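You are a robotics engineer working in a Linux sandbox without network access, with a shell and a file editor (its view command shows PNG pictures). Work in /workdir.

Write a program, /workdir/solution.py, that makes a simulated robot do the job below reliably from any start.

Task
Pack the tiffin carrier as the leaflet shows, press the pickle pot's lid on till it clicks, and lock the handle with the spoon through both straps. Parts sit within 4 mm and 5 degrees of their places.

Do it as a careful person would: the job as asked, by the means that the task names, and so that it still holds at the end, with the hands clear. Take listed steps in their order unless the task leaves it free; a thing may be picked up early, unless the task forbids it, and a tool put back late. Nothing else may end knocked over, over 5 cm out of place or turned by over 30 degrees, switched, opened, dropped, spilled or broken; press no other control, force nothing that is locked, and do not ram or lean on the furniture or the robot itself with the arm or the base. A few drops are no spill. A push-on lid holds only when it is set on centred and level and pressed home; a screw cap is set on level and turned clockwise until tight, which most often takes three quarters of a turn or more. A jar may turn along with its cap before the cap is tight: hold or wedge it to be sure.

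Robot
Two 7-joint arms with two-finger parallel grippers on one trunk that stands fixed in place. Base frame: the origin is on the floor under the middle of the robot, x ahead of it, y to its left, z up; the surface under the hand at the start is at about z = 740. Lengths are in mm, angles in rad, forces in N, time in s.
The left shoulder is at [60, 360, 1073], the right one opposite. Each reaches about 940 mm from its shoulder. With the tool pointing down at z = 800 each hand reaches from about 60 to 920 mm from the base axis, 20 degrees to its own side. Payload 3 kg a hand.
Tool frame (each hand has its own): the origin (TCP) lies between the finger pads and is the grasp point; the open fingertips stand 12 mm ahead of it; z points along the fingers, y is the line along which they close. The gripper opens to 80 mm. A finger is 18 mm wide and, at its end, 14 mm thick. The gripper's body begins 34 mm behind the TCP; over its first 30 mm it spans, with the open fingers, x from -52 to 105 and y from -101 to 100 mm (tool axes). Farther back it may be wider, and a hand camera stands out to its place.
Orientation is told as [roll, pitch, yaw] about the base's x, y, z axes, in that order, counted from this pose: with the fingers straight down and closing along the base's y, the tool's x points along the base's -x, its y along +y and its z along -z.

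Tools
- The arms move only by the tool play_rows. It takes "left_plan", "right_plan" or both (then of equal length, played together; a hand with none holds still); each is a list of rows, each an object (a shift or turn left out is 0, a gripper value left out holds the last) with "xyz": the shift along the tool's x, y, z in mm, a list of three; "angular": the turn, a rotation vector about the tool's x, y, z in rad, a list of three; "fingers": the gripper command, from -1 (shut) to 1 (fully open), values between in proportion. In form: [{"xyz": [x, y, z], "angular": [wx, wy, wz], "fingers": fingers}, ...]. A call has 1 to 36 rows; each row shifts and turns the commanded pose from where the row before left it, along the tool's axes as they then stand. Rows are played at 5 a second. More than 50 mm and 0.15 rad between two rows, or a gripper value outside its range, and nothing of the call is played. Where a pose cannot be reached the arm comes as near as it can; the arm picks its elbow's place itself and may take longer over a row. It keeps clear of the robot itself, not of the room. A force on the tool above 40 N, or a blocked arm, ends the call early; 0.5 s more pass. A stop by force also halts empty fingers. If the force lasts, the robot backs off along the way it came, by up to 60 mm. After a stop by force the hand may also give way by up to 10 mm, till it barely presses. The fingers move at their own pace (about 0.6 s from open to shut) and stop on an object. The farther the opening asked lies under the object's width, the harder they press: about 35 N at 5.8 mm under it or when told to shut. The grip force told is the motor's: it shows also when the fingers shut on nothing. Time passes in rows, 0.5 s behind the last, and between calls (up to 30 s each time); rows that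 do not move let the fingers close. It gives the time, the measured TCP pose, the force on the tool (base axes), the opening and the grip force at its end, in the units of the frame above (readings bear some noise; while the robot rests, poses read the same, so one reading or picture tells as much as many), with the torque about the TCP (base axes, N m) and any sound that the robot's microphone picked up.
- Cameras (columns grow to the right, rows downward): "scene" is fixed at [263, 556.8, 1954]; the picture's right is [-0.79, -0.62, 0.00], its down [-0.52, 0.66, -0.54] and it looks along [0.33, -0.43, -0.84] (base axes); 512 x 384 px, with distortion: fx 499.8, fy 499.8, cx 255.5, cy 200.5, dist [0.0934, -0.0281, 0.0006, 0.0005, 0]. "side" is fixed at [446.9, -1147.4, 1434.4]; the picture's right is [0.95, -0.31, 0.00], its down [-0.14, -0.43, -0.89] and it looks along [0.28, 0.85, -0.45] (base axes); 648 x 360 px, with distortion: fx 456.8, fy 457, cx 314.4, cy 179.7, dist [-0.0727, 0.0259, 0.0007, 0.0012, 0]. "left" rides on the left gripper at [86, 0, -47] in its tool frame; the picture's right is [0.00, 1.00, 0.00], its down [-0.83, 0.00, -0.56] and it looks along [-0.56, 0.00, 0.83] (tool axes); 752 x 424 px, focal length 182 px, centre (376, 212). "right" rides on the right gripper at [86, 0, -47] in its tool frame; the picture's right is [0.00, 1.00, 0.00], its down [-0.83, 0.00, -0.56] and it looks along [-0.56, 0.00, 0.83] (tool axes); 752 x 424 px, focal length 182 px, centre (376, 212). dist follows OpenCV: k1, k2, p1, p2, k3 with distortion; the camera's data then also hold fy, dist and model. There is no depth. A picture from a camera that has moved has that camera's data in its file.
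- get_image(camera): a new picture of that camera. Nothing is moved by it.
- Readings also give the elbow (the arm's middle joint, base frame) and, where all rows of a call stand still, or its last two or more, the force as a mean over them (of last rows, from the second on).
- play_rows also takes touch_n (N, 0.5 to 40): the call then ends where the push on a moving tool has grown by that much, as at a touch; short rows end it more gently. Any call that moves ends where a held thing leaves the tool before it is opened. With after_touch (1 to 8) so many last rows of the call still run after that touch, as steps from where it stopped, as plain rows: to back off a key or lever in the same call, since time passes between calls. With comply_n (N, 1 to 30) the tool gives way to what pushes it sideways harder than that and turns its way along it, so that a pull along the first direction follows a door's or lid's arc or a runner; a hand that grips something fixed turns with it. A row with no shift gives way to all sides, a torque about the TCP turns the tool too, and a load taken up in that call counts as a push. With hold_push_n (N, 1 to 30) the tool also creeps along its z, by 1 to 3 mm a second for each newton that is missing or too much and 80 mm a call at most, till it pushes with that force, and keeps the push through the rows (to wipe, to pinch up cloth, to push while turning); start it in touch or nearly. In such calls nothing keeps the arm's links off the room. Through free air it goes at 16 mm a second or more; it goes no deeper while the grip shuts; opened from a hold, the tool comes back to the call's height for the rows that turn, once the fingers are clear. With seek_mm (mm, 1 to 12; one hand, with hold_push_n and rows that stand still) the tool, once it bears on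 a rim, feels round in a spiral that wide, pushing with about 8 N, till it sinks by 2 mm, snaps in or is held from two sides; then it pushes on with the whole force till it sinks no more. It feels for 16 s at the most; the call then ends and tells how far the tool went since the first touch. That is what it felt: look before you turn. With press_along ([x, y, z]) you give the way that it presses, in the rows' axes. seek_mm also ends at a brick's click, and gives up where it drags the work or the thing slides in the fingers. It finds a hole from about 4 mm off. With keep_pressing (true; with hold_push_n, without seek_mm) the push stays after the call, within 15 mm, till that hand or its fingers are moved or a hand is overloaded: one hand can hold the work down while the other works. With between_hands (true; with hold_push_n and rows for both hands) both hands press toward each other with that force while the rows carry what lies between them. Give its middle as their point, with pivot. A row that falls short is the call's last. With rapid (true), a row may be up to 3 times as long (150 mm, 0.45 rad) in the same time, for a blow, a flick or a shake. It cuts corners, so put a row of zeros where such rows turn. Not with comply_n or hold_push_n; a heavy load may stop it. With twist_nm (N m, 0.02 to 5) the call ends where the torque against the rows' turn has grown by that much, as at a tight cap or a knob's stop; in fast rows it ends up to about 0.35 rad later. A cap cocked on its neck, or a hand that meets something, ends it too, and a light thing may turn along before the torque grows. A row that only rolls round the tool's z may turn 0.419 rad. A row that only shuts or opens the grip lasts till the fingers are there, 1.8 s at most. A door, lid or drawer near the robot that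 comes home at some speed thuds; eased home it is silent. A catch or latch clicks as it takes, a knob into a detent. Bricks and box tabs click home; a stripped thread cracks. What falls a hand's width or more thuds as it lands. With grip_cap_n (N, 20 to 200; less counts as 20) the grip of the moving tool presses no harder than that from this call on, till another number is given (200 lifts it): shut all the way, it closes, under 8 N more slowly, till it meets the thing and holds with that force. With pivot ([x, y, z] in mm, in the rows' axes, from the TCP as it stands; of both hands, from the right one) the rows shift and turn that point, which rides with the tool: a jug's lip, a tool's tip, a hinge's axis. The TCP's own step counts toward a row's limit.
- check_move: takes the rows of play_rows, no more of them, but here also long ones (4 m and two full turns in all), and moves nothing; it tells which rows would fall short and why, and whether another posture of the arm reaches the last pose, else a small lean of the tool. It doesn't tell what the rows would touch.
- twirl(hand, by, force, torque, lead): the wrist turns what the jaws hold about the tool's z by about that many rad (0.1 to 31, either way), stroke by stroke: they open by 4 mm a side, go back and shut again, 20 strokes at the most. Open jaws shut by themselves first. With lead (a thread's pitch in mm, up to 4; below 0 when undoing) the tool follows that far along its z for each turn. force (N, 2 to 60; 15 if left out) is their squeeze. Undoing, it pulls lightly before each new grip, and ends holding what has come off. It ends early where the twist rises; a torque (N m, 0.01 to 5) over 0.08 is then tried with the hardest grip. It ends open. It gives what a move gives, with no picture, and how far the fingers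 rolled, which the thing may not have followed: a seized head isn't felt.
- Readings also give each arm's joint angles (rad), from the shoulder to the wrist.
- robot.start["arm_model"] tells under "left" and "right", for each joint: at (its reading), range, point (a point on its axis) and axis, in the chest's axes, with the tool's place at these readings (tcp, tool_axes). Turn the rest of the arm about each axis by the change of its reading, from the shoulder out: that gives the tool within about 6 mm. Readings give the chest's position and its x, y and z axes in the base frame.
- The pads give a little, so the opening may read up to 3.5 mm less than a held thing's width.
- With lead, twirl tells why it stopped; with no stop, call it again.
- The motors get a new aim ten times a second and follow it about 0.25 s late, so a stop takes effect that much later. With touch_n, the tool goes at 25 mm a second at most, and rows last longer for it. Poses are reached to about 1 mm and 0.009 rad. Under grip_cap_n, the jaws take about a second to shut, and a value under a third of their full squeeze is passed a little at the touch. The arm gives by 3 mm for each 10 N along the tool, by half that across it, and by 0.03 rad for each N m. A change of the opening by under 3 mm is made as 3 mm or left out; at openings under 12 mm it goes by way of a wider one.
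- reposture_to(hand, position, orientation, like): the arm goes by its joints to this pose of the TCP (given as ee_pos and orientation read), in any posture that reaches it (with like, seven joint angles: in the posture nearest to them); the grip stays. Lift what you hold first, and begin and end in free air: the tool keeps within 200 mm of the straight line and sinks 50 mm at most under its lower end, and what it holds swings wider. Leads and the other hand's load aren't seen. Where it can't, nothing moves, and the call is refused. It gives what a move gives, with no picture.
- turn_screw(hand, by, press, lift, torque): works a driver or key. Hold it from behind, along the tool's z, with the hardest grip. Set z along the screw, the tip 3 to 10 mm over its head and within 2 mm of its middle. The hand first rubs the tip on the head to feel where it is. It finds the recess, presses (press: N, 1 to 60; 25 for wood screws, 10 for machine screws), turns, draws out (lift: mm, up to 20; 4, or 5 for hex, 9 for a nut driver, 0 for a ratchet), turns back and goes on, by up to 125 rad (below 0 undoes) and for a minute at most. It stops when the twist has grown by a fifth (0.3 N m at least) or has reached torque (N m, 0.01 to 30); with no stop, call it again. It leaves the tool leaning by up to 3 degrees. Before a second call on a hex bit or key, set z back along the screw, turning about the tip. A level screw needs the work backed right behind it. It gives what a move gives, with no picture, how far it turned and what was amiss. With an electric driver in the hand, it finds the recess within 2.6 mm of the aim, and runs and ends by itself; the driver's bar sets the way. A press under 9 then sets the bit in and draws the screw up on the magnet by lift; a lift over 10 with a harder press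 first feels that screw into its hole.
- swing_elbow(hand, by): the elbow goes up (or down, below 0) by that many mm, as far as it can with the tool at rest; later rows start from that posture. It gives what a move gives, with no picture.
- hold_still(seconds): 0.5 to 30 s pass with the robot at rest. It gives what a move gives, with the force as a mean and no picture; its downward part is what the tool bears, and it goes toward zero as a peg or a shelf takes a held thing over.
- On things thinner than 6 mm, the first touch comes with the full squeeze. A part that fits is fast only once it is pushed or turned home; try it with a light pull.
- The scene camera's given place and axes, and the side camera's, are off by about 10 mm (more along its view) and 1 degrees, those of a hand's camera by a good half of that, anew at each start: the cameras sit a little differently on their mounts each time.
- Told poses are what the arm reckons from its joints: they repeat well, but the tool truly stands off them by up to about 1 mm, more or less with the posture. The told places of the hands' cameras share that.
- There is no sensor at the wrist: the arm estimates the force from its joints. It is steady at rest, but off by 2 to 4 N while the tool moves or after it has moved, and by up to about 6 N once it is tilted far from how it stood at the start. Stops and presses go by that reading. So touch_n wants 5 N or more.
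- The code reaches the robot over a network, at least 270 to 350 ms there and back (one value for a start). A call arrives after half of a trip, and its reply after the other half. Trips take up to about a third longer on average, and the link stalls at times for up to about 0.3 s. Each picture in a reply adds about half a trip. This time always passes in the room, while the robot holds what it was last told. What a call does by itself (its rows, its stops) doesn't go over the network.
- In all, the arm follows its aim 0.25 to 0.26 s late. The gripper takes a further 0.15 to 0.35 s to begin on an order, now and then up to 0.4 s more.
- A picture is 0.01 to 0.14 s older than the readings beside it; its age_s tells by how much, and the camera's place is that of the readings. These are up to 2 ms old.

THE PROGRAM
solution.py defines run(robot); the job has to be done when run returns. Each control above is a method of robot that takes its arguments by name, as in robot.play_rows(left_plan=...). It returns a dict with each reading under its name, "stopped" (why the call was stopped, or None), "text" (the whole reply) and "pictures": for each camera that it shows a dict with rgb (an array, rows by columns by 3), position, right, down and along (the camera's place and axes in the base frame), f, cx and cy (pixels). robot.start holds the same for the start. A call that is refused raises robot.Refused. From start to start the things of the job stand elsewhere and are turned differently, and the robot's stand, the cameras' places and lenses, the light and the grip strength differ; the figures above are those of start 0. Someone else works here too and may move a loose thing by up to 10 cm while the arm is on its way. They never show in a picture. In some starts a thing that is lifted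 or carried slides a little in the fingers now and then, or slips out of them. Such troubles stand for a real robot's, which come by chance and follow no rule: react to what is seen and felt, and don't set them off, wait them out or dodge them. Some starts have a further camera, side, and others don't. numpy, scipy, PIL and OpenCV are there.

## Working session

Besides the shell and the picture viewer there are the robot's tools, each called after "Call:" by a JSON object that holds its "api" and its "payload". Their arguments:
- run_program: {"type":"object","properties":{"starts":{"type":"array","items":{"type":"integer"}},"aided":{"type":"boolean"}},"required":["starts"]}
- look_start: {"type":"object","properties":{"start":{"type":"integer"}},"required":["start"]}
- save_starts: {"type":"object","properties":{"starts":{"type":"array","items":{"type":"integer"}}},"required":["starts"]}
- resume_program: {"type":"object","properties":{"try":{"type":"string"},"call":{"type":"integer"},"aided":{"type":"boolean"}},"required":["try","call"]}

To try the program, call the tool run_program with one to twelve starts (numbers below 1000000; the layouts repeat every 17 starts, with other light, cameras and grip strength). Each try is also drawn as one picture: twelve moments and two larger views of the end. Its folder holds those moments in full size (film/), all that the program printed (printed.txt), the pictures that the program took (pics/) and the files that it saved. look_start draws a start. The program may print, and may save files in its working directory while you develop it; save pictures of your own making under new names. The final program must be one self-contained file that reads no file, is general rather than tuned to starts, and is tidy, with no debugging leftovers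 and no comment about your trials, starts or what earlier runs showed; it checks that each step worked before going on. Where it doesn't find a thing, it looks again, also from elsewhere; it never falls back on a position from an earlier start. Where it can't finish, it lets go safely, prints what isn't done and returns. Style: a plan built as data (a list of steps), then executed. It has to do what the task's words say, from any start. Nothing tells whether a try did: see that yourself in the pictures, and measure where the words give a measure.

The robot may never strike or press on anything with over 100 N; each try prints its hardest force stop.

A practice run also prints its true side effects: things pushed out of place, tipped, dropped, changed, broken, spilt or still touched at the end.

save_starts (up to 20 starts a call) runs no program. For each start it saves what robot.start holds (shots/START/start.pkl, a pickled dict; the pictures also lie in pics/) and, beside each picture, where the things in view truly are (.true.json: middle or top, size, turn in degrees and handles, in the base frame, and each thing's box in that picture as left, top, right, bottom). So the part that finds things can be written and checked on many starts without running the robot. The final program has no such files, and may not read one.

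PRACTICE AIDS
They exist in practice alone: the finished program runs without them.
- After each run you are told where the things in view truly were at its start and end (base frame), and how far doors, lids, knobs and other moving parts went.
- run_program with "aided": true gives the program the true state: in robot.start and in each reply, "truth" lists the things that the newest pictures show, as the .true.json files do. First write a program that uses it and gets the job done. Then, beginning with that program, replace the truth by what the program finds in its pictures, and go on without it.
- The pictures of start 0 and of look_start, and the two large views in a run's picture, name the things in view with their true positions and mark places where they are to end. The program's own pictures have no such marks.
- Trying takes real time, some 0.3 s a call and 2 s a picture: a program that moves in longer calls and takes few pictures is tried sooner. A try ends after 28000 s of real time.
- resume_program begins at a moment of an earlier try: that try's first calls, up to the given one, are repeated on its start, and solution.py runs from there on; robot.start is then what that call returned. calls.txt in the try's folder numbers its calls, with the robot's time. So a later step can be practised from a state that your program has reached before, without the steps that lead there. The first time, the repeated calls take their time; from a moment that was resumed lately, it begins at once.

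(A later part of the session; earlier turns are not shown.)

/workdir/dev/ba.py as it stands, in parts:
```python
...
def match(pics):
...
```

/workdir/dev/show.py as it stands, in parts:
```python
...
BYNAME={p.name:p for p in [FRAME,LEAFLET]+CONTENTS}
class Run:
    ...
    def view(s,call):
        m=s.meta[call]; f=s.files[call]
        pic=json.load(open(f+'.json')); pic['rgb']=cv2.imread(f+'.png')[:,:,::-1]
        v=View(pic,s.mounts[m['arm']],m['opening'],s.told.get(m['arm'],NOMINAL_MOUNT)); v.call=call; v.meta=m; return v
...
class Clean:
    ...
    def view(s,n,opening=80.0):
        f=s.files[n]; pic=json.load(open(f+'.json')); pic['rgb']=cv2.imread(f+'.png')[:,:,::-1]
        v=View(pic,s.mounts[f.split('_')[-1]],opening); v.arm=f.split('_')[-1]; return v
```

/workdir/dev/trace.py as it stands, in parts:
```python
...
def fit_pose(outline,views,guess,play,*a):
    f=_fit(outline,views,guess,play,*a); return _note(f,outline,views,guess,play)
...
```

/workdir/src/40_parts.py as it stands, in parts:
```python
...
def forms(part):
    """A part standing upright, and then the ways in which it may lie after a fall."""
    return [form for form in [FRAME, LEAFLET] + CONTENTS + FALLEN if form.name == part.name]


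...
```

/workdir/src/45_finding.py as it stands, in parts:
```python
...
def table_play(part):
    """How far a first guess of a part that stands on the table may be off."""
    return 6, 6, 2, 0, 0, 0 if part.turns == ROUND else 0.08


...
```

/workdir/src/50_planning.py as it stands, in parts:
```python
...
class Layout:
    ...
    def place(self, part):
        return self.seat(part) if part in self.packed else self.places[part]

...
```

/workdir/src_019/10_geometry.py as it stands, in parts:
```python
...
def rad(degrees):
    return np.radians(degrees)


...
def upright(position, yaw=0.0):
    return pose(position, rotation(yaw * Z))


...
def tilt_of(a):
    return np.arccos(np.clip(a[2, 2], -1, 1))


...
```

```bash
cd /workdir; cat > /tmp/d8.py <<'EOF'
exec(open('/workdir/dev/show.py').read())
np.set_printoptions(precision=1,sign=' ',floatmode='fixed')
for d in sorted(glob.glob('runs/0[2-4]*')):
    if not glob.glob(d+'/meta.pk') or int(d[5:8])<27: continue
    try: R=Run(d[5:])
    except Exception as e: continue
    for l in open(d+'/log.txt'):
        m=re.match(r'\[(\d+) \d+s\]  detect (.*?) \[ *([-\d.]+) +([-\d.]+) +([-\d.]+) *\] y([-\d.]+) t.* (\d\.\d\d)/\d+ (TRUE.*)',l)
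        if not m or int(m.group(1))<30: continue
        c=int(m.group(1)); part=BYNAME[m.group(2)]
        cs=[k for k in sorted(R.meta) if k<=c][-3:]
        if not all(k in R.files for k in cs): continue
        V=[R.view(k) for k in cs]; P=upright([float(m.group(i)) for i in(3,4,5)],rad(float(m.group(6))))
        forms_=forms(part); part=max(forms_,key=lambda f:fit_pose(f.outline,V,P,table_play(f),(3,2,1.5)).share)
        a=fit_pose(part.outline,V,P,table_play(part),(3,2,1.5)); b=fit_pose(part.outline,V,P,(6,6,8,.1,.15,table_play(part)[5]),(10,6,3,1.5,1.5))
        print(d[5:],c,part.name,'%.2f %.2f'%(a.share,b.share),'tilt %.1f z %.1f'%(np.degrees(tilt_of(b.place)),b.place[2,3]-740),m.group(8)[-22:],'<<<' if b.share>a.share+.1 else '')
EOF
python3 /tmp/d8.py
```

```text
027_start30 154 salad tin 1.00 1.00 tilt 0.1 z -0.2 228, 766] z740 y143 t0 
027_start30 352 tiffin lid 0.99 0.99 tilt 0.6 z 0.7 74, 754] z740 y-103 t0 
027_start31 115 leaflet 0.60 0.79 tilt 9.8 z 2.8  98, 873] z740 y-89 t0 <<<
027_start31 115 frame 0.83 0.81 tilt 0.2 z 0.2 , 43, 837] z740 y77 t0 
027_start31 115 rice tin 0.95 0.96 tilt 0.3 z 1.2 180, 766] z740 y146 t0 
027_start31 115 curry tin 0.98 0.98 tilt 0.2 z 1.1 -179, 766] z740 y94 t0 
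027_start31 203 leaflet 0.61 0.80 tilt 9.9 z 3.4  98, 873] z740 y-89 t0 <<<
027_start31 203 frame 0.83 0.83 tilt 0.2 z 0.8 , 43, 837] z740 y77 t0 
027_start31 203 rice tin 0.94 0.94 tilt 0.1 z 1.2 180, 766] z740 y146 t0 
027_start31 203 curry tin 0.98 0.98 tilt 0.3 z 1.4 -179, 766] z740 y94 t0 
027_start31 292 leaflet 0.63 0.76 tilt 9.8 z 3.3  98, 873] z740 y-89 t0 <<<
027_start31 292 frame 0.82 0.82 tilt 0.2 z 0.7 , 43, 837] z740 y77 t0 
027_start31 292 rice tin 0.95 0.95 tilt 0.1 z 0.8 180, 766] z740 y146 t0 
027_start31 292 curry tin 0.99 0.99 tilt 0.2 z 1.3 -179, 766] z740 y94 t0 
027_start31 381 leaflet 0.61 0.76 tilt 9.9 z 3.8  98, 873] z740 y-89 t0 <<<
027_start31 381 frame 0.81 0.83 tilt 0.4 z 0.6 , 43, 837] z740 y77 t0 
027_start31 381 rice tin 0.95 0.95 tilt 0.1 z 1.0 180, 766] z740 y146 t0 
027_start31 381 curry tin 0.99 0.99 tilt 0.2 z 1.3 -179, 766] z740 y94 t0 
027_start31 470 leaflet 0.61 0.76 tilt 10.0 z 3.2  98, 873] z740 y-89 t0 <<<
027_start31 470 frame 0.84 0.86 tilt 0.3 z 0.7 , 43, 837] z740 y77 t0 
027_start31 470 rice tin 0.95 0.95 tilt 0.1 z 0.6 180, 766] z740 y146 t0 
027_start31 470 curry tin 0.98 0.99 tilt 0.1 z 1.1 -179, 766] z740 y94 t0 
027_start31 558 leaflet 0.61 0.77 tilt 9.6 z 3.5  98, 873] z740 y-89 t0 <<<
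027_start31 558 frame 0.81 0.84 tilt 0.4 z 1.2 , 43, 837] z740 y77 t0 
027_start31 558 rice tin 0.96 0.97 tilt 0.2 z 0.9 180, 766] z740 y146 t0 
027_start31 558 curry tin 0.99 0.99 tilt 0.4 z 1.9 -179, 766] z740 y94 t0 
027_start31 648 leaflet 0.58 0.79 tilt 9.9 z 3.5  98, 873] z740 y-89 t0 <<<
027_start31 648 frame 0.84 0.86 tilt 0.3 z 0.6 , 43, 837] z740 y77 t0 
027_start31 648 rice tin 0.96 0.96 tilt 0.2 z 1.4 180, 766] z740 y146 t0 
027_start31 648 curry tin 0.99 0.99 tilt 0.3 z 1.5 -179, 766] z740 y94 t0 
027_start31 737 leaflet 0.61 0.77 tilt 9.9 z 3.6  98, 873] z740 y-89 t0 <<<
027_start31 737 frame 0.83 0.84 tilt 0.3 z 0.7 , 43, 837] z740 y77 t0 
027_start31 737 rice tin 0.95 0.95 tilt 0.1 z 0.9 180, 766] z740 y146 t0 
027_start31 737 curry tin 0.99 0.99 tilt 0.2 z 1.4 -179, 766] z740 y94 t0 
027_start31 826 leaflet 0.59 0.78 tilt 10.0 z 3.8  98, 873] z740 y-89 t0 <<<
027_start31 826 frame 0.84 0.85 tilt 0.3 z 0.8 , 43, 837] z740 y77 t0 
027_start31 826 rice tin 0.95 0.96 tilt 0.1 z 1.0 180, 766] z740 y146 t0 
027_start31 826 curry tin 0.98 0.99 tilt 0.3 z 1.3 -179, 766] z740 y94 t0 
027_start33 76 rice tin 0.99 0.98 tilt 0.7 z -1.4  241, 766] z740 y90 t0 
027_start33 100 rice tin 0.99 0.99 tilt 0.5 z -1.3  234, 766] z740 y88 t0 
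027_start33 114 rice tin 0.97 0.96 tilt 0.6 z -1.3  313, 766] z740 y87 t0 
027_start33 178 curry tin 0.64 0.63 tilt 2.2 z 0.1 248, 766] z740 y-81 t0 
027_start33 430 tiffin lid 0.95 0.95 tilt 0.6 z 1.8 196, 754] z740 y-91 t0 
027_start34 144 salad tin 0.97 0.97 tilt 0.6 z -0.5  139, 766] z740 y77 t0 
027_start34 296 tiffin lid 0.90 0.89 tilt 0.8 z 1.8 285, 754] z740 y-29 t0 
027_start36 149 salad tin 1.00 1.00 tilt 0.1 z -0.9  79, 766] z740 y174 t0 
027_start37 107 curry tin 1.00 1.00 tilt 0.1 z 0.1 -34, 766] z740 y-25 t0 
027_start41 76 rice tin 1.00 1.00 tilt 0.5 z -0.3 15, 766] z740 y-121 t0 
027_start41 309 tiffin lid 1.00 1.00 tilt 0.6 z 1.6  -165, 754] z740 y8 t0 
028_start37 116 curry tin 1.00 1.00 tilt 0.1 z 0.5 -34, 766] z740 y-25 t0 
028_start37 134 curry tin 1.00 1.00 tilt 0.2 z 1.0 -58, 766] z740 y-26 t0 
029_start35 67 pickle pot 0.99 1.00 tilt 1.5 z 0.3 90, 754] z740 y-124 t0 
029_start35 108 rice tin 1.00 1.00 tilt 0.2 z -0.2 269, 766] z740 y-92 t0 
033_start37 184 pickle pot 0.99 1.00 tilt 1.2 z 0.3 442, 754] z740 y-11 t0 
033_start50 87 frame 0.82 0.83 tilt 0.1 z -0.7 96, 837] z740 y-109 t0 
033_start55 87 frame 0.85 0.86 tilt 0.1 z -0.2 66, 837] z740 y-112 t0 
037_start64 116 curry tin 0.65 0.69 tilt 1.8 z 0.1 153, 766] z740 y-19 t0 
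037_start65 116 curry tin 0.57 0.58 tilt 2.6 z 0.2 -158, 766] z740 y95 t0 
037_start65 140 curry tin 0.56 0.57 tilt 2.3 z 0.1 -140, 766] z740 y95 t0 
037_start65 395 spoon 0.83 0.86 tilt 5.7 z 4.6 79, 742] z738 y-108 t1 
037_start70 247 pot lid 0.91 0.93 tilt 4.8 z -0.1 494, 746] z740 y-80 t0 
037_start71 156 salad tin 1.00 1.00 tilt 0.2 z 0.1  455, 766] z740 y26 t0 
037_start71 180 salad tin 1.00 1.00 tilt 0.3 z -0.2  449, 766] z740 y30 t0 
037_start71 241 pickle pot 0.99 0.99 tilt 1.5 z 0.4  410, 754] z740 y14 t0 
037_start73 220 pot lid 0.81 0.83 tilt 3.7 z 0.2  244, 746] z740 y34 t0 
037_start74 42 frame 0.84 0.84 tilt 0.0 z -0.8 , 3, 837] z740 y-95 t0 
038_start73 220 pot lid 0.87 0.89 tilt 4.1 z 0.4  244, 746] z740 y32 t0 
047_start500028 76 rice tin 0.99 0.99 tilt 0.5 z -0.5 194, 766] z740 y-48 t0 
047_start500028 130 curry tin 0.96 0.95 tilt 0.2 z 0.3 127, 766] z740 y179 t0 
047_start500028 268 pot lid 0.85 0.86 tilt 5.1 z 0.3  219, 746] z740 y62 t0 
047_start96 42 frame 0.83 0.84 tilt 0.2 z 0.1 , 78, 837] z740 y45 t0 
```

```bash
cd /workdir && wc -l src/*.py && cat src/45_finding.py
```

```text
    17 src/00_head.py
    91 src/10_geometry.py
   260 src/20_vision.py
   119 src/25_calibration.py
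   189 src/30_arm.py
   305 src/40_parts.py
   146 src/45_finding.py
   346 src/50_planning.py
    79 src/55_ways.py
   595 src/60_packer.py
    34 src/70_plan.py
  2181 total
# ---------------------------------------------------------------- finding things

CELL = 2.5


class Chart:
    """The edges in a set of views, drawn from above as they would lie at a given height."""

    def __init__(self, views, low, high):
        self.views = views
        xs, ys = (np.arange(a, b, CELL) for a, b in zip(low, high))
        self.grid = box_corners(xs, ys, (0,)).reshape(len(xs), len(ys), 3)
        self.free = [1 - view.cover().astype(np.float32) for view in views]
        self.slopes = {}

    def slope(self, layer, height):
        """The mean direction, along x and y, in which a layer grows brighter."""
        if (layer, height) not in self.slopes:
            total, weights = np.zeros((2,) + self.grid.shape[:2], np.float32), 0.05
            for view, free in zip(self.views, self.free):
                points = self.grid + height * Z
                uv = view.project(points)
                weight = (view.inside(uv) & (sample(free, uv) > 0.9)).astype(np.float32)
                weight = cv2.erode(weight, np.ones((5, 5))) * (300 / (norm(points - view.eye) + 100)) ** 2
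                flat = cv2.GaussianBlur(sample(view.layer(layer), uv), (0, 0), 0.7)
                slope = np.array(np.gradient(flat))
                total += weight * slope / (np.hypot(*slope) + 6)
                weights = weights + weight
            self.slopes[layer, height] = (total / weights).astype(np.float32)
        return self.slopes[layer, height]

    def likeness(self, outline, place):
        """For each cell, how well the edges agree with an outline at this height and turn."""
        kernels, total = {}, 0.0
        for edges in outline:
            edges = edges.at(place)
            cells = (edges.points[:, :2] / CELL).round().astype(int)
            for cell, height, outward in zip(cells, edges.points[:, 2], edges.outward):
                kernels.setdefault((edges.layer, 4 * round(height / 4)), []).append(
                    (*cell, *(-edges.contrast * edges.weight * outward[:2])))
            total += edges.weight * len(cells)
        score = np.zeros(self.grid.shape[:2], np.float32)
        for key, taps in kernels.items():
            taps = np.array(taps)
            size = int(np.abs(taps[:, :2]).max())
            for axis, slope in enumerate(self.slope(*key)):
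                kernel = np.zeros((2 * size + 1,) * 2, np.float32)
                np.add.at(kernel, tuple(taps[:, :2].astype(int).T + size), taps[:, 2 + axis])
                score += cv2.filter2D(slope, -1, kernel, borderType=cv2.BORDER_CONSTANT)
        return score / total

    def candidates(self, outline, yaws, height, count=5):
        """The likeliest upright poses of a thing whose origin lies at this height."""
        eyes = 150 * heading(np.pi / 4 + np.pi / 2 * np.arange(4)) + 500 * Z
        marks = [edges for eye in eyes for edges in merged(outline(eye)) if edges.contrast]
        scores = np.array([self.likeness(marks, upright(height * Z, yaw)) for yaw in yaws])
        best, found = scores.max(0), []
        for _ in range(count):
            cell = np.unravel_index(best.argmax(), best.shape)
            found.append(upright(self.grid[cell] + height * Z, yaws[scores[(slice(None), *cell)].argmax()]))
            best[norm(self.grid - self.grid[cell]) < 20] = -1
        return found


def nearest_views(views, point, count=5):
    seeing = [view for view in views if view.sees(point)]
    return sorted(seeing, key=lambda view: norm(view.eye - point))[:count]


def ring_colours(views, place, *rings):
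    """The colours along circles of given radius and height, where all of them are in sight."""
    around = heading(np.linspace(0, 2 * np.pi, 36))
    points = carry(place, [radius * around + height * Z for radius, height in rings])
    return np.hstack([sample(view.rgb, view.project(points))[:, view.sees(points).all(0)] for view in views]) + 1.0


def tin_by_colour(views, place):
    """Which tin stands at a place.  The table round it is taken as grey."""
    food, table = ring_colours(views, place, (38, 32), (80, 0))
    balanced = food.sum(0) / np.median(table / table.sum(1, keepdims=True), 0)
    hue = np.degrees(np.angle(balanced @ np.exp(2j * np.pi / 3 * np.arange(3))))
    return min(TINS, key=lambda tin: abs(wrap(tin.hue - hue, 360)))


def pot_lid_by_shade(views, place):
    """Which way up the pot's lid lies.  Its inside is darker than its rim."""
    inside, rim = ring_colours(views, place, (17.5, 11), (22.2, 11)).sum(2)
    return forms(POT_LID)[int(np.median(inside / rim) < 0.85)]


def identify(part, views, place):
    """Of the parts that have this one's outline, the one that the views show."""
    if part in TINS:
        return tin_by_colour(views, place)
    return pot_lid_by_shade(views, place) if part in forms(POT_LID) else part


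def table_play(part):
    """How far a first guess of a part that stands on the table may be off."""
    return 6, 6, 2, 0, 0, 0 if part.turns == ROUND else 0.08


def detect(part, outline, chart, height):
    """The best fit of a part in a chart's views, or None.  The leaflet faces the robot; the rest lies any way."""
    spread = np.pi / 4 if part is LEAFLET else np.pi / part.turns
    yaws = [0.0] if part.turns == ROUND else np.arange(-spread, spread, rad(3))
    guesses = chart.candidates(outline, yaws, height)
    if part is FRAME:   # the chart hardly shows its thin straps
        guesses = [guess for place in guesses for guess in turned_copies(place, 40)[:20]]
    best = None
    for guess in guesses:
        views = nearest_views(chart.views, guess[:3, 3])
        if views:
            fit = fit_pose(outline, views, guess, table_play(part), (3, 2, 1.5))
            if (fit.share > (best.share if best else 0.5) and fit.count > 30 and abs(fit.place[2, 3] - height) < 8
                    and identify(part, views, fit.place) is part):
                best = fit
    return best


def confirms(view, outline, place):
    """Whether a view shows this outline at this pose."""
    return fit_pose(outline, [view], place, (1, 1, 1, 0, 0, 0), (2, 1.5)).share > 0.45


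def held_pose(part, view, before):
    """The fit of a held part in the tool's frame.  It may have slid along the pads or turned between them."""
    def fit(guess, *reaches):
        play = (1.5, 1.5, 1.5, 0.03, 0.03, 0 if part.turns == ROUND else 0.03)
        return fit_pose(part.outline, [view.from_tool()], guess, play, (*reaches, 6, 3, 1.5, 1.5))

    still = fit(before)
    if still.share > 0.8:
        return still
    slides = [fit(pose(shift, rotation(rad(turn) * Y)) @ before, 20, 12)
              for turn in (-24, -16, -8, 0, 8, 16, 24) for shift in (0 * Z, 6 * Z, 6 * X, -6 * X)]
    best = max(slides, key=lambda slide: slide.count)
    return best if best.count > 1.2 * still.count + 5 and best.share > still.share + 0.1 else still


def displacement(part, one, other):
    """By how much a part's farthest point lies apart in two poses."""
    points = np.vstack(part.body())
    return norm(carry(one, points) - carry(other, points)).max()
```

```bash
cd /workdir && cat src/60_packer.py
```

```text
# ---------------------------------------------------------------- the work

TABLE = 740.0
WORK_AREA = (450, -750), (1150, 750)
OVERHEAD = 250.0
# x, y, z, yaw and lean of the left tool for the first views; the right one mirrors them.
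SURVEY = [(600, 200, 1080, 0, 0), (700, 250, 1020, -60, 0), (650, 100, 1030, 0, -20),
          (640, 230, 1020, 60, 0), (560, 300, 1020, 0, 20), (690, 200, 1030, -90, -20)]
ATTEMPTS = 10


def seated(part, seat, place):
    off = inverse(seat) @ place
    turned = part.turns != ROUND and abs(yaw_of(off)) > rad(5)
    return norm(off[:2, 3]) < 3.5 and abs(off[2, 3]) < 3.5 and tilt_of(off) < rad(3.5) and not turned


class Packer:
    """The robot at work: what it knows of the table, what it holds and what it can do."""

    def __init__(self, robot):
        self.arms = [Arm(robot, "left"), Arm(robot, "right")]
        self.layout = Layout(TABLE)
        self.load = None        # the transfer under way
        self.locking = None     # the transfer that brings the spoon to the straps
        self.astray = []        # parts that are not where the layout has them
        self.setbacks = 0       # how often the step under way has failed

    # Moving.

    def go(self, arm, target):
        """Move an arm through the room."""
        if self.load:
            part, held = self.load.part, inverse(self.load.grip)
            poses = way(arm, target, self.layout, [part], load_balls(part, held) if arm is self.load.arm else NOTHING)
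        else:
            poses = way(arm, target, self.layout)
        self.expect_free(arm.play(poses))

    @staticmethod
    def expect_free(stopped):
        if stopped:
            raise Trouble(f"a move ended early ({stopped})")

    def park(self, arm):
        if gap(arm.aim, arm.home)[0] > 20:
            self.go(arm, arm.home)
            if arm.wound:
                arm.unwind()

    def other(self, arm):
        return self.arms[arm is self.arms[0]]

    def rise(self, arm, height, spare=6.0):
        """Up, till the TCP is this high over the table, and back only as far as the arm's reach demands."""
        target = within_reach(arm, raised(arm.aim, self.layout.table + height), spare)
        self.expect_free(arm.move(target, pace=STEADY))

    # Finding things.

    def calibrate(self, arm):
        """Views of the table, from which the arm also learns how its camera sits."""
        self.park(self.other(arm))
        views, readings = [], []
        for aside, needed in ((0, 0.4), (50, 0.25)):
            for x, y, z, yaw, lean in SURVEY:
                self.go(arm, tool_pose((x - aside, arm.side * (y + aside), z), arm.side * rad(yaw), rad(lean)))
                views.append(arm.look())
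                readings.append(arm.tool)
            shift = pose(told_shift(views, readings))
            for view in views:
                view.tool = view.tool @ inverse(shift)
            arm.told_mount, arm.aim = shift @ arm.told_mount, views[-1].tool
            mount = calibrate_mount(views, needed)
            if mount is not None:
                arm.mount = mount
                return views
        raise Trouble(f"the views of the {arm.name} camera disagree")

    def views_of(self, x, y):
        """Views of a point of the table from three sides."""
        point = np.array([x, y, self.layout.table])
        arm = min(self.arms, key=lambda arm: norm(arm.shoulder - point))
        self.park(self.other(arm))
        arm.play([arm.aim], 80)
        away, views = point - arm.shoulder, []
        for turn, elevation in ((0, 70), (-50, 55), (50, 55)):
            tool = look_pose(point, 330, np.arctan2(away[1], away[0]) + rad(turn), rad(elevation))
            self.go(arm, within_reach(arm, raised(tool, self.layout.table + OVERHEAD), 20))
            views.append(arm.look())
        return views

    def outline(self, part):
        return carrier_outline(self.layout.packed) if part is FRAME else part.outline

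    def spot(self, part, chart, fallen=False):
        """Whether the chart shows the part, upright or perhaps fallen over.  If so, its place is noted."""
        ways = [(form, self.layout.table + height) for form in forms(part) for height in form.heights]
        found = []
        for form, height in ways if fallen else ways[:1]:
            fit = detect(form, self.outline(form), chart, height)
            if fit:
                found.append((fit.share, form, upright((*fit.place[:2, 3], height), yaw_of(fit.place))))
        if found:
            self.layout = self.layout.moved(*max(found, key=lambda find: find[0])[1:])
        return bool(found)

    def search(self, part):
        """Look for a part round where it was last, then from other places all over the table."""
        if self.layout.form_of(part):
            last = self.layout.places[self.layout.form_of(part)][:2, 3]
            views = self.views_of(*last)
            if self.spot(part, Chart(views, last - 230, last + 230), True) or self.spot_in_frame(part, views):
                return
        for x in (720, 860):
            views = [view for y in (450, 150, -150, -450) for view in self.views_of(x, y)]
            if self.spot(part, Chart(views, *WORK_AREA), True):
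                return
        raise Trouble(f"the {part.name} is not to be seen")

    def spot_in_frame(self, part, views):
        """Whether the views show the part at its seat, or nearly.  If so, that is noted."""
        if part is FRAME:
            return False
        seat = self.layout.seat(part)
        fit = self.locate(part, views, seat)
        if fit.share < 0.62:
            return False
        self.layout = self.layout.packing(part) if seated(part, seat, fit.place) else self.layout.moved(part, fit.place)
        return True

    def locate(self, part, views, guess):
        """The fit of a part that may lie askew, leaving out what the straps hide."""
        if self.layout.in_frame(part, guess):
            straps = [carry(self.layout.places[FRAME], cloud) for cloud in FRAME.body()[1:]]
            views = [view.past([carry(inverse(view.tool), strap) for strap in straps]) for view in views]
        return fit_pose(part.outline, views, guess, (3, 3, 4, 0.08, 0.08, 0 if part.turns == ROUND else 0.08))

    def lost(self, part, why):
        if forms(part)[0] not in self.astray:
            self.astray.append(forms(part)[0])
        return Trouble(f"the {part.name} {why}")

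    # Taking and carrying.

    def close_in(self, move, opening):
        """Bring the open fingers round a part, looking again at each height.  Returns where the part is."""
        arm, part, place, views = move.arm, move.part, move.source, []
        play = (6, 6, 2, *[0.04 * self.layout.in_frame(part, place)] * 2, 0 if part.turns == ROUND else 0.08)
        self.park(self.other(arm))
        if arm.wound:
            self.park(arm)
        arm.play([arm.aim], opening)
        for height in (110, 45, 0):
            tool = shifted(place @ move.grip, height * Z)
            if not views:
                self.go(arm, within_reach(arm, tool))
            elif arm.move(tool, pace=STEADY if height else SLOW, **{} if height else {"touch_n": 8}):
                if gap(arm.tool, tool)[0] > 4:
                    self.layout.failed.append((arm, move.hold))
                    raise self.lost(part, "could not be reached")
            views.append(arm.look())
            fit = fit_pose(part.outline, views, place, play)
            if displacement(part, fit.place, place) > 12 or not confirms(views[-1], part.outline, fit.place):
                raise self.lost(part, "is not where it was")
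            place = pose((*fit.place[:2, 3], place[2, 3]), fit.place[:3, :3])
            if part in forms(POT_LID) and pot_lid_by_shade(views, place) is not part:
                self.layout = self.layout.moved(pot_lid_by_shade(views, place), place)
                raise Trouble("the pot lid lies the other way up")
        self.layout = self.layout.moved(part, place)
        return place

    def draw_near(self, part):
        """Slide a tin that no hand can grip to where one can."""
        move = self.layout.pull(self.arms, part) if part in TINS else None
        if not move:
            raise Trouble(f"no arm can bring the {part.name} to its place")
        end = self.close_in(move, 80) @ inverse(move.source) @ move.target
        move.arm.move(end @ pose(5 * Y) @ move.grip, pace=Pace(3, 0.01), touch_n=12)
        move.arm.move(shifted(move.arm.aim, -5 * end[:3, 1]), pace=SLOW)
        self.layout = self.layout.moved(part, end)
        self.rise(move.arm, 120)
        self.search(part)

    def take(self, move):
        """Grip a part and lift it a little."""
        arm, part = move.arm, move.part
        place = self.close_in(move, part.gape)
        arm.shut_on(part)
        self.load = replace(move, source=place)
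        self.expect_held()
        self.expect_free(arm.move(shifted(arm.aim, 14 * Z), pace=SLOW))
        self.measure_grip()
        if displacement(part, inverse(self.load.grip), inverse(move.grip)) > 6 + self.setbacks / 2:
            raise Trouble(f"the {part.name} has slid in the fingers")

    def expect_held(self):
        if not self.load.arm.grips(self.load.part.width):
            raise Trouble(f"the {self.load.part.name} is not in the fingers")

    def measure_grip(self, noise=0.0):
        """Look how the load lies in the fingers.

        Returns the view and whether the load has moved by more than the noise; only then is its grip changed.
        """
        load = self.load
        self.expect_held()
        view, held, slid = load.arm.look(), inverse(load.grip), False
        if load.part is not SPOON:
            fit = held_pose(load.part, view, held)
            if fit.share < 0.3:
                raise Trouble(f"the {load.part.name} hangs askew in the fingers")
            slid = displacement(load.part, fit.place, held) > noise
            if slid:
                held, load.grip = fit.place, inverse(fit.place)
        return view.past([carry(held, cloud) for cloud in load.part.body()]), slid

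    def bring(self, place, pace=SLOW):
        """Move the load straight to a pose.  Returns whether it met something on the way."""
        stopped = self.load.arm.move(place @ self.load.grip, pace=pace, touch_n=6.5)
        self.expect_held()
        return bool(stopped)

    def let_go(self, target):
        """Lower the load till it stands, open the fingers and withdraw them.  Returns where it is seen to be."""
        arm, part = self.load.arm, self.load.part
        self.bring(shifted(target, -7 * Z), CREEP)
        down, self.load = arm.aim, None
        self.layout = self.layout.moved(part, target)
        for attempt in range(3):
            if attempt:     # it may cling to a finger
                arm.move(down, pace=SLOW, touch_n=6.5)
                arm.shut_on(part)
            arm.set_opening(part.gape)
            self.expect_free(arm.move(shifted(down, 14 * Z), pace=SLOW))
            views = [arm.look()]
            fit = self.locate(part, views, target)
            if fit.share > 0.4 and fit.place[2, 3] < target[2, 3] + 8:
                break
        height = down[2, 3] - self.layout.table
        for rise in (40, max(75, OVERHEAD - height) if self.layout.in_frame(part, target) else 75):
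            self.rise(arm, height + rise)
            views.append(arm.look())
        fit = self.locate(part, views, target)
        if fit.share < 0.45:
            raise self.lost(part, "is not where it was set down")
        return fit.place

    def set_on_table(self, target):
        arm, part = self.load.arm, self.load.part
        self.go(arm, shifted(target, 14 * Z) @ self.load.grip)
        with contextlib.suppress(Trouble):
            self.measure_grip()
        self.bring(shifted(target, 7 * Z))
        place = self.let_go(target)
        self.layout = self.layout.moved(part, upright((*place[:2, 3], target[2, 3]), yaw_of(place)))

    # Turning a fallen part over.

    def hand_over(self):
        """Pass the load through the air to the other hand, which takes it the right way up."""
        giver, part = self.load.arm, forms(self.load.part)[0]
        taker = self.other(giver)
        cost, giving, taking, hold = meeting(self.load.part, self.load.grip, giver, taker)
        if not np.isfinite(cost):
            raise Trouble(f"the {taker.name} hand cannot get at the {part.name}")
        tools = {giver: giving, taker: taking}
        taker.play([taker.aim], part.gape)
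        for arm, tool in tools.items():
            self.go(arm, pointing_down(drawn_back(tool, APART)))
        try:
            for arm, tool in tools.items():
                self.expect_free(arm.move(drawn_back(tool, APART), drawn_back(tool, 30), pace=STEADY))
                self.expect_free(arm.move(tool, pace=SLOW, touch_n=10))
            taker.shut_on(part)
            if not taker.grips(part.width):
                raise Trouble(f"the {taker.name} hand has missed the {part.name}")
            self.layout = self.layout.moved(part, self.load.source)
            self.load = replace(self.load, part=part, arm=taker, hold=hold, grip=hold.grip, source=None)
        finally:
            self.part_hands(tools)

    def part_hands(self, tools):
        """Open the empty hand, draw both hands back from the poses in which they meet and point them down."""
        arms = [self.other(self.load.arm), self.load.arm]
        arms[0].set_opening(max(arms[0].opening + 14, 26))
        for distance, arm in itertools.product((50, APART), arms):
            way_out = distance - gap(arm.aim, tools[arm])[0]
            if way_out > 5:
                self.expect_free(arm.move(drawn_back(arm.aim, way_out), pace=STEADY))
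        for arm in arms:
            self.expect_free(arm.move(pointing_down(arm.aim), pace=STEADY))
        self.park(arms[0])

    def stand_up(self, part):
        """See to it that a part stands upright."""
        form = self.layout.form_of(part)
        if form is not part:
            move = self.layout.pick_up(self.arms, form)
            if not move:
                raise Trouble(f"no arm can get at the fallen {part.name}")
            self.take(move)
            self.hand_over()
            self.measure_grip()
            self.put_back()

    # Setting parts in.

    def gauge(self, views, target):
        """The load's seat as these views show it, from the frame or from the part that takes it."""
        layout, part = self.layout, self.load.part
        base = {POT: SALAD, POT_LID: POT}.get(part, FRAME)
        guess = shifted(layout.place(base), (target - layout.seat(part))[:3, 3])
        fit = fit_pose(self.outline(base), views, guess, (4, 4, 2, 0, 0, 0.04 * (base is FRAME)))
        if fit.share < 0.4 or norm((fit.place - guess)[:3, 3]) > 10:
            raise self.lost(FRAME, "is not where it was")
        seen = upright((*fit.place[:2, 3], guess[2, 3]), yaw_of(fit.place))
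        if base is FRAME:
            self.layout = layout.moved(FRAME, seen)
        return seen @ inverse(guess) @ target

    def line_up(self, target, clear):
        """Look into the frame from beside and from above, and hold the load over its seat.  Returns the seat."""
        arm = self.load.arm
        over = shifted(target, (clear + 6) * Z) @ self.load.grip
        off_axis = inverse(self.load.grip)[1, 3]
        side = np.sign(off_axis if abs(off_axis) > 20 else np.dot(over[:3, 1], (arm.aim - over)[:3, 3]) or 1)
        self.go(arm, within_reach(arm, over @ pose(70 * side * Y)))
        views = [self.measure_grip()[0]]
        for height in (clear + 6, clear):
            target = self.gauge(views, target)
            self.expect_free(arm.move(shifted(target, height * Z) @ self.load.grip, pace=STEADY))
            views.append(self.measure_grip(2.5)[0])
        return self.gauge(views, target)

    def lower(self, target, clear):
        """Let the load down between the straps, stage by stage.  Returns whether it has at most brushed them."""
        for height in [clear - depth for depth in (12, 28, 46, 66, 116) if clear - depth > 15] + [9]:
            for last_try in (False, True):
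                touched = self.bring(shifted(target, height * Z))
                if self.measure_grip(3.5)[1] or (touched and last_try):
                    return False
                if not touched:
                    break
        return True

    def set_in(self, target):
        """Bring the load over the frame, line it up and lower it into its seat."""
        arm, part = self.load.arm, self.load.part
        clear = self.layout.table + STRAP_TOP + 6 - target[2, 3]
        for _ in range(3):
            target = self.line_up(target, clear)
            height = arm.aim[2, 3] - self.layout.table
            if self.lower(target, clear):
                place = self.let_go(target)
                if not seated(part, target, place):
                    self.layout = self.layout.moved(part, place)
                    raise Trouble(f"the {part.name} is not seated")
                self.layout = self.layout.packing(part)
                return
            self.rise(arm, height + 6)
        raise Trouble(f"the {part.name} does not go in")

    # Threading the spoon.

    def watch(self, watcher, poses, frame):
        """Measure spoon and straps from the side.  Returns the frame's pose and the last view."""
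        holder, views = self.load.arm, []
        if gap(watcher.aim, poses[-1])[0] < gap(watcher.aim, poses[0])[0]:
            poses = poses[::-1]
        for tool in poses:
            self.go(watcher, tool)
            views.append(watcher.look())
        head = fit_along(head_outline, views, frame, (4, 4, 3, 0, 0, 0.04))
        if head.share < 0.35:
            raise self.lost(FRAME, "is not where it was")
        straps = fit_pose(straps_outline, views, head.place, (2, 2, 0, 0, 0, 0.02), (2, 1.5, 1.5))
        tool = holder.look().tool
        spoon = fit_pose(SPOON.outline, views, tool @ inverse(self.load.grip), (3, 3, 3, 0.02, 0.06, 0.04))
        if spoon.share < 0.4:
            raise Trouble("the spoon hangs askew in the fingers")
        self.load.grip = inverse(spoon.place) @ tool
        return straps.place, views[-1]

    def thread(self, watcher, frame, view):
        """Push the spoon through both slots, as long as the carrier stands still.  Returns whether it is through."""
        holder = self.load.arm

        def carrier(view):
            return fit_along(head_outline, [view], frame, (4, 0, 0, 0, 0, 0)).place

        at_rest = carrier(view)
        for tip in (65, 56, 46, 20, -20, -55, -64, -74, -88):
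            stopped = holder.move(spoon_pose(frame, tip) @ self.load.grip, pace=Pace(3, 0.01), touch_n=6.5)
            self.expect_held()
            holder.look()
            if stopped or gap(at_rest, carrier(watcher.look()))[0] > 2:
                holder.move(spoon_pose(frame, 80) @ self.load.grip, pace=SLOW)
                return False
        return True

    # The steps of the plan.

    def survey(self):
        views = [view for arm in self.arms for view in self.calibrate(arm)]
        chart = Chart(views, *WORK_AREA)
        self.spot(LEAFLET, chart)
        for part in [FRAME] + CONTENTS:
            if not self.spot(part, chart):
                self.search(part)
        self.layout.fixtures = [SPOON_REST.at(self.layout.places[SPOON])]
        footprints = np.vstack([solid.underside() for solid in self.layout.solids(LEAFLET)])
        self.layout.worktop = cv2.convexHull(footprints[:, :2].astype(np.float32))[:, 0]

    def place_frame(self):
        move = self.layout.frame_move(self.arms)
        if move:
            self.take(move)
            self.set_on_table(move.target)

    def pack(self, part):
        for _ in range(4):
            if part in self.layout.packed:
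                return
            self.stand_up(part)
            move = self.layout.next_transfer(self.arms, part)
            if move:
                self.take(move)
                (self.set_in if self.layout.in_frame(part, move.target) else self.set_on_table)(move.target)
            else:
                self.draw_near(part)
        if part not in self.layout.packed:
            raise Trouble(f"the {part.name} has not come to its place")

    def press(self, part):
        """Press with both fingertips, harder and harder, till the lid clicks.  They also keep the pot centred."""
        self.pack(part)
        if self.clicked():
            return
        options = []
        for arm, hold in itertools.product(self.arms, part.holds):
            grip = pose((0, 0, part.solids[0].top + FINGERTIP), hold.grip[:3, :3])
            place, cost = self.layout.stance(arm, part, grip, self.layout.seat(part))
            options.append((cost + 3 * hold.cost + gap(arm.aim, place @ grip)[0] / 100, arm, grip, place))
        _, arm, grip, place = min(options, key=lambda option: option[0])
        self.park(self.other(arm))
        views = []
        for height in (70, 25):
            self.go(arm, shifted(place @ grip, height * Z))
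            arm.set_opening(14)
            views.append(arm.look())
            fit = fit_pose(part.outline, views, place, (4, 4, 2, 0, 0, 0))
            if not confirms(views[-1], part.outline, fit.place):
                raise self.lost(FRAME, "is not where it was")
        tool = pose((*fit.place[:2, 3], place[2, 3]), place[:3, :3]) @ grip
        middle = fit_pose(self.outline(FRAME), views, self.layout.places[FRAME], (4, 4, 2, 0, 0, 0.04)).place
        arm.move(shifted(tool, 7 * Z), pace=SLOW, touch_n=6.5)
        arm.move(shifted(tool, -6 * Z), pace=CREEP, touch_n=6.5)
        goal = shifted(arm.look().tool, (middle - fit.place)[:3, 3])
        for force in (10, 15, 20, 25, 30, 30):
            if not self.clicked():
                centred = shifted(arm.aim, np.clip((goal - arm.aim)[:3, 3], -1.5, 1.5) * (1, 1, 0))
                arm.play([centred] * 6, hold_push_n=force, press_along=(-Z @ tool[:3, :3]).tolist())
                arm.look()
        arm.move(shifted(arm.aim, 25 * Z), pace=STEADY)
        arm.look()
        self.rise(arm, tool[2, 3] - self.layout.table + 45)
        if not self.clicked():
            self.layout = self.layout.moved(part, fit.place).unpacking(part)
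            raise Trouble(f"the {part.name} does not click")

    def clicked(self):
        return any(sound in arm.sounds for arm in self.arms for sound in ("snap", "click"))

    def lock(self, part):
        """One hand threads the spoon through the straps while the other one's camera watches."""
        if part in self.layout.packed:
            return
        move = self.layout.next_transfer(self.arms, part)
        if not move:
            raise Trouble("no arm can bring the spoon to the straps")
        self.locking, holder, watcher = move, move.arm, self.other(move.arm)
        frame = move.target @ inverse(part.seat)
        self.layout = self.layout.moved(FRAME, frame)
        self.take(move)
        self.go(holder, within_reach(holder, spoon_pose(frame, 110) @ self.load.grip))
        frame = self.gauge([self.measure_grip()[0]], move.target) @ inverse(part.seat)
        self.bring(spoon_pose(frame, 80))
        tools = np.array([spoon_pose(frame, tip) @ self.load.grip for tip in (80, -88)])
        poses = self.layout.watch_poses(watcher, frame, STRAP_AT, holder, tools)
        if len(poses) < 2:
            self.layout.failed.append((holder, move.hold))
            raise Trouble("the other hand has no room to watch the spoon")
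        watcher.play([watcher.aim], 80)
        for allowed in (1.5, 1.5, 2, 2.5, 3, 3.5):
            frame, view = self.watch(watcher, poses, frame)
            if displacement(part, holder.aim @ inverse(self.load.grip), spoon_pose(frame, 80)) > allowed:
                self.bring(spoon_pose(frame, 80))
            elif self.thread(watcher, frame, view):
                break
        else:
            raise Trouble("the spoon does not go through the straps")
        self.park(watcher)
        self.layout, self.load = self.layout.packing(part), None
        holder.set_opening(part.gape)
        self.rise(holder, OVERHEAD)

    def settle(self, part):
        """Look at the threaded spoon from above.  If it is off its place, take it again and slide it there."""
        self.lock(part)
        arm, grip = self.locking.arm, self.locking.hold.grip
        for allowed in (1.5, 2, 2.5, 3):
            views = []
            for ahead in (45, 0):
                tool = raised(self.layout.seat(part) @ pose(-ahead * X) @ grip, self.layout.table + OVERHEAD)
                self.go(arm, within_reach(arm, tool))
                views.append(arm.look())
            seat = fit_along(head_outline, views, self.layout.places[FRAME], (4, 4, 3, 0, 0, 0.04)).place @ part.seat
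            fit = fit_along(bowl_outline, views, seat, (4, 2, 0.5, 0, 0, 0))
            if fit.share < 0.45:
                self.layout = self.layout.unpacking(part)
                raise self.lost(part, "is not in the straps")
            beyond = (inverse(seat) @ fit.place)[0, 3]
            if abs(beyond) < allowed:
                return
            self.expect_free(arm.move(fit.place @ grip, pace=SLOW, touch_n=8))
            arm.shut_on(part)
            arm.move(fit.place @ pose(-beyond * X) @ grip, pace=CREEP)
            arm.set_opening(part.gape)
            self.rise(arm, OVERHEAD)
        raise Trouble("the spoon does not stay in its place")

    def withdraw(self):
        for arm in self.arms:
            self.park(arm)

    # After a trouble.

    def put_back(self):
        """Set the load down where it came from, or on the nearest free spot."""
        load = self.load
        places = [] if load.source is None or self.layout.in_frame(load.part, load.source) else [load.source]
        spots = self.layout.free_spots(load.part, 20, 30)[0]
        places += [upright(spot) for spot in spots[np.argsort(norm(spots - load.arm.aim[:3, 3]))]]
        for place in places:
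            place, cost = self.layout.stance(load.arm, load.part, load.grip, place)
            if np.isfinite(cost):
                return self.set_on_table(place)
        raise Trouble(f"there is no room for the {load.part.name}")

    def recover(self):
        """Empty the hands, lift them clear and look for what has gone astray."""
        if self.load:
            arm, part = self.load.arm, self.load.part
            arm.play([arm.aim])
            if arm.grips(part.width):
                self.park(self.other(arm))
                self.put_back()
            else:
                below = arm.aim @ inverse(self.load.grip)
                self.layout = self.layout.moved(part, upright((*below[:2, 3], self.layout.table), yaw_of(below)))
                self.load = None
                self.astray.append(forms(part)[0])
                arm.set_opening(part.gape)
        for arm in self.arms:
            self.rise(arm, OVERHEAD, 25)
        while self.astray:
            self.search(self.astray[0])
            if self.astray.pop(0) is FRAME and not self.layout.packed:
                self.place_frame()

    def carry_out(self, step):
        """Try a step till it has worked.  Returns whether it has."""
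        self.setbacks = 0
        while self.setbacks < ATTEMPTS:
            try:
                if self.setbacks:
                    self.recover()
                step.action(self, *step.parts)
                return True
            except Trouble as trouble:
                print(f"Trying to {step.words}: {trouble}.")
                self.setbacks += 1
        return False

    def give_up(self):
        """Let go of any load as safely as may be and take the hands away."""
        self.astray = []
        for action in (self.recover, self.withdraw):
            try:
                action()
            except Trouble as trouble:
                print(f"While leaving the work: {trouble}.")
```

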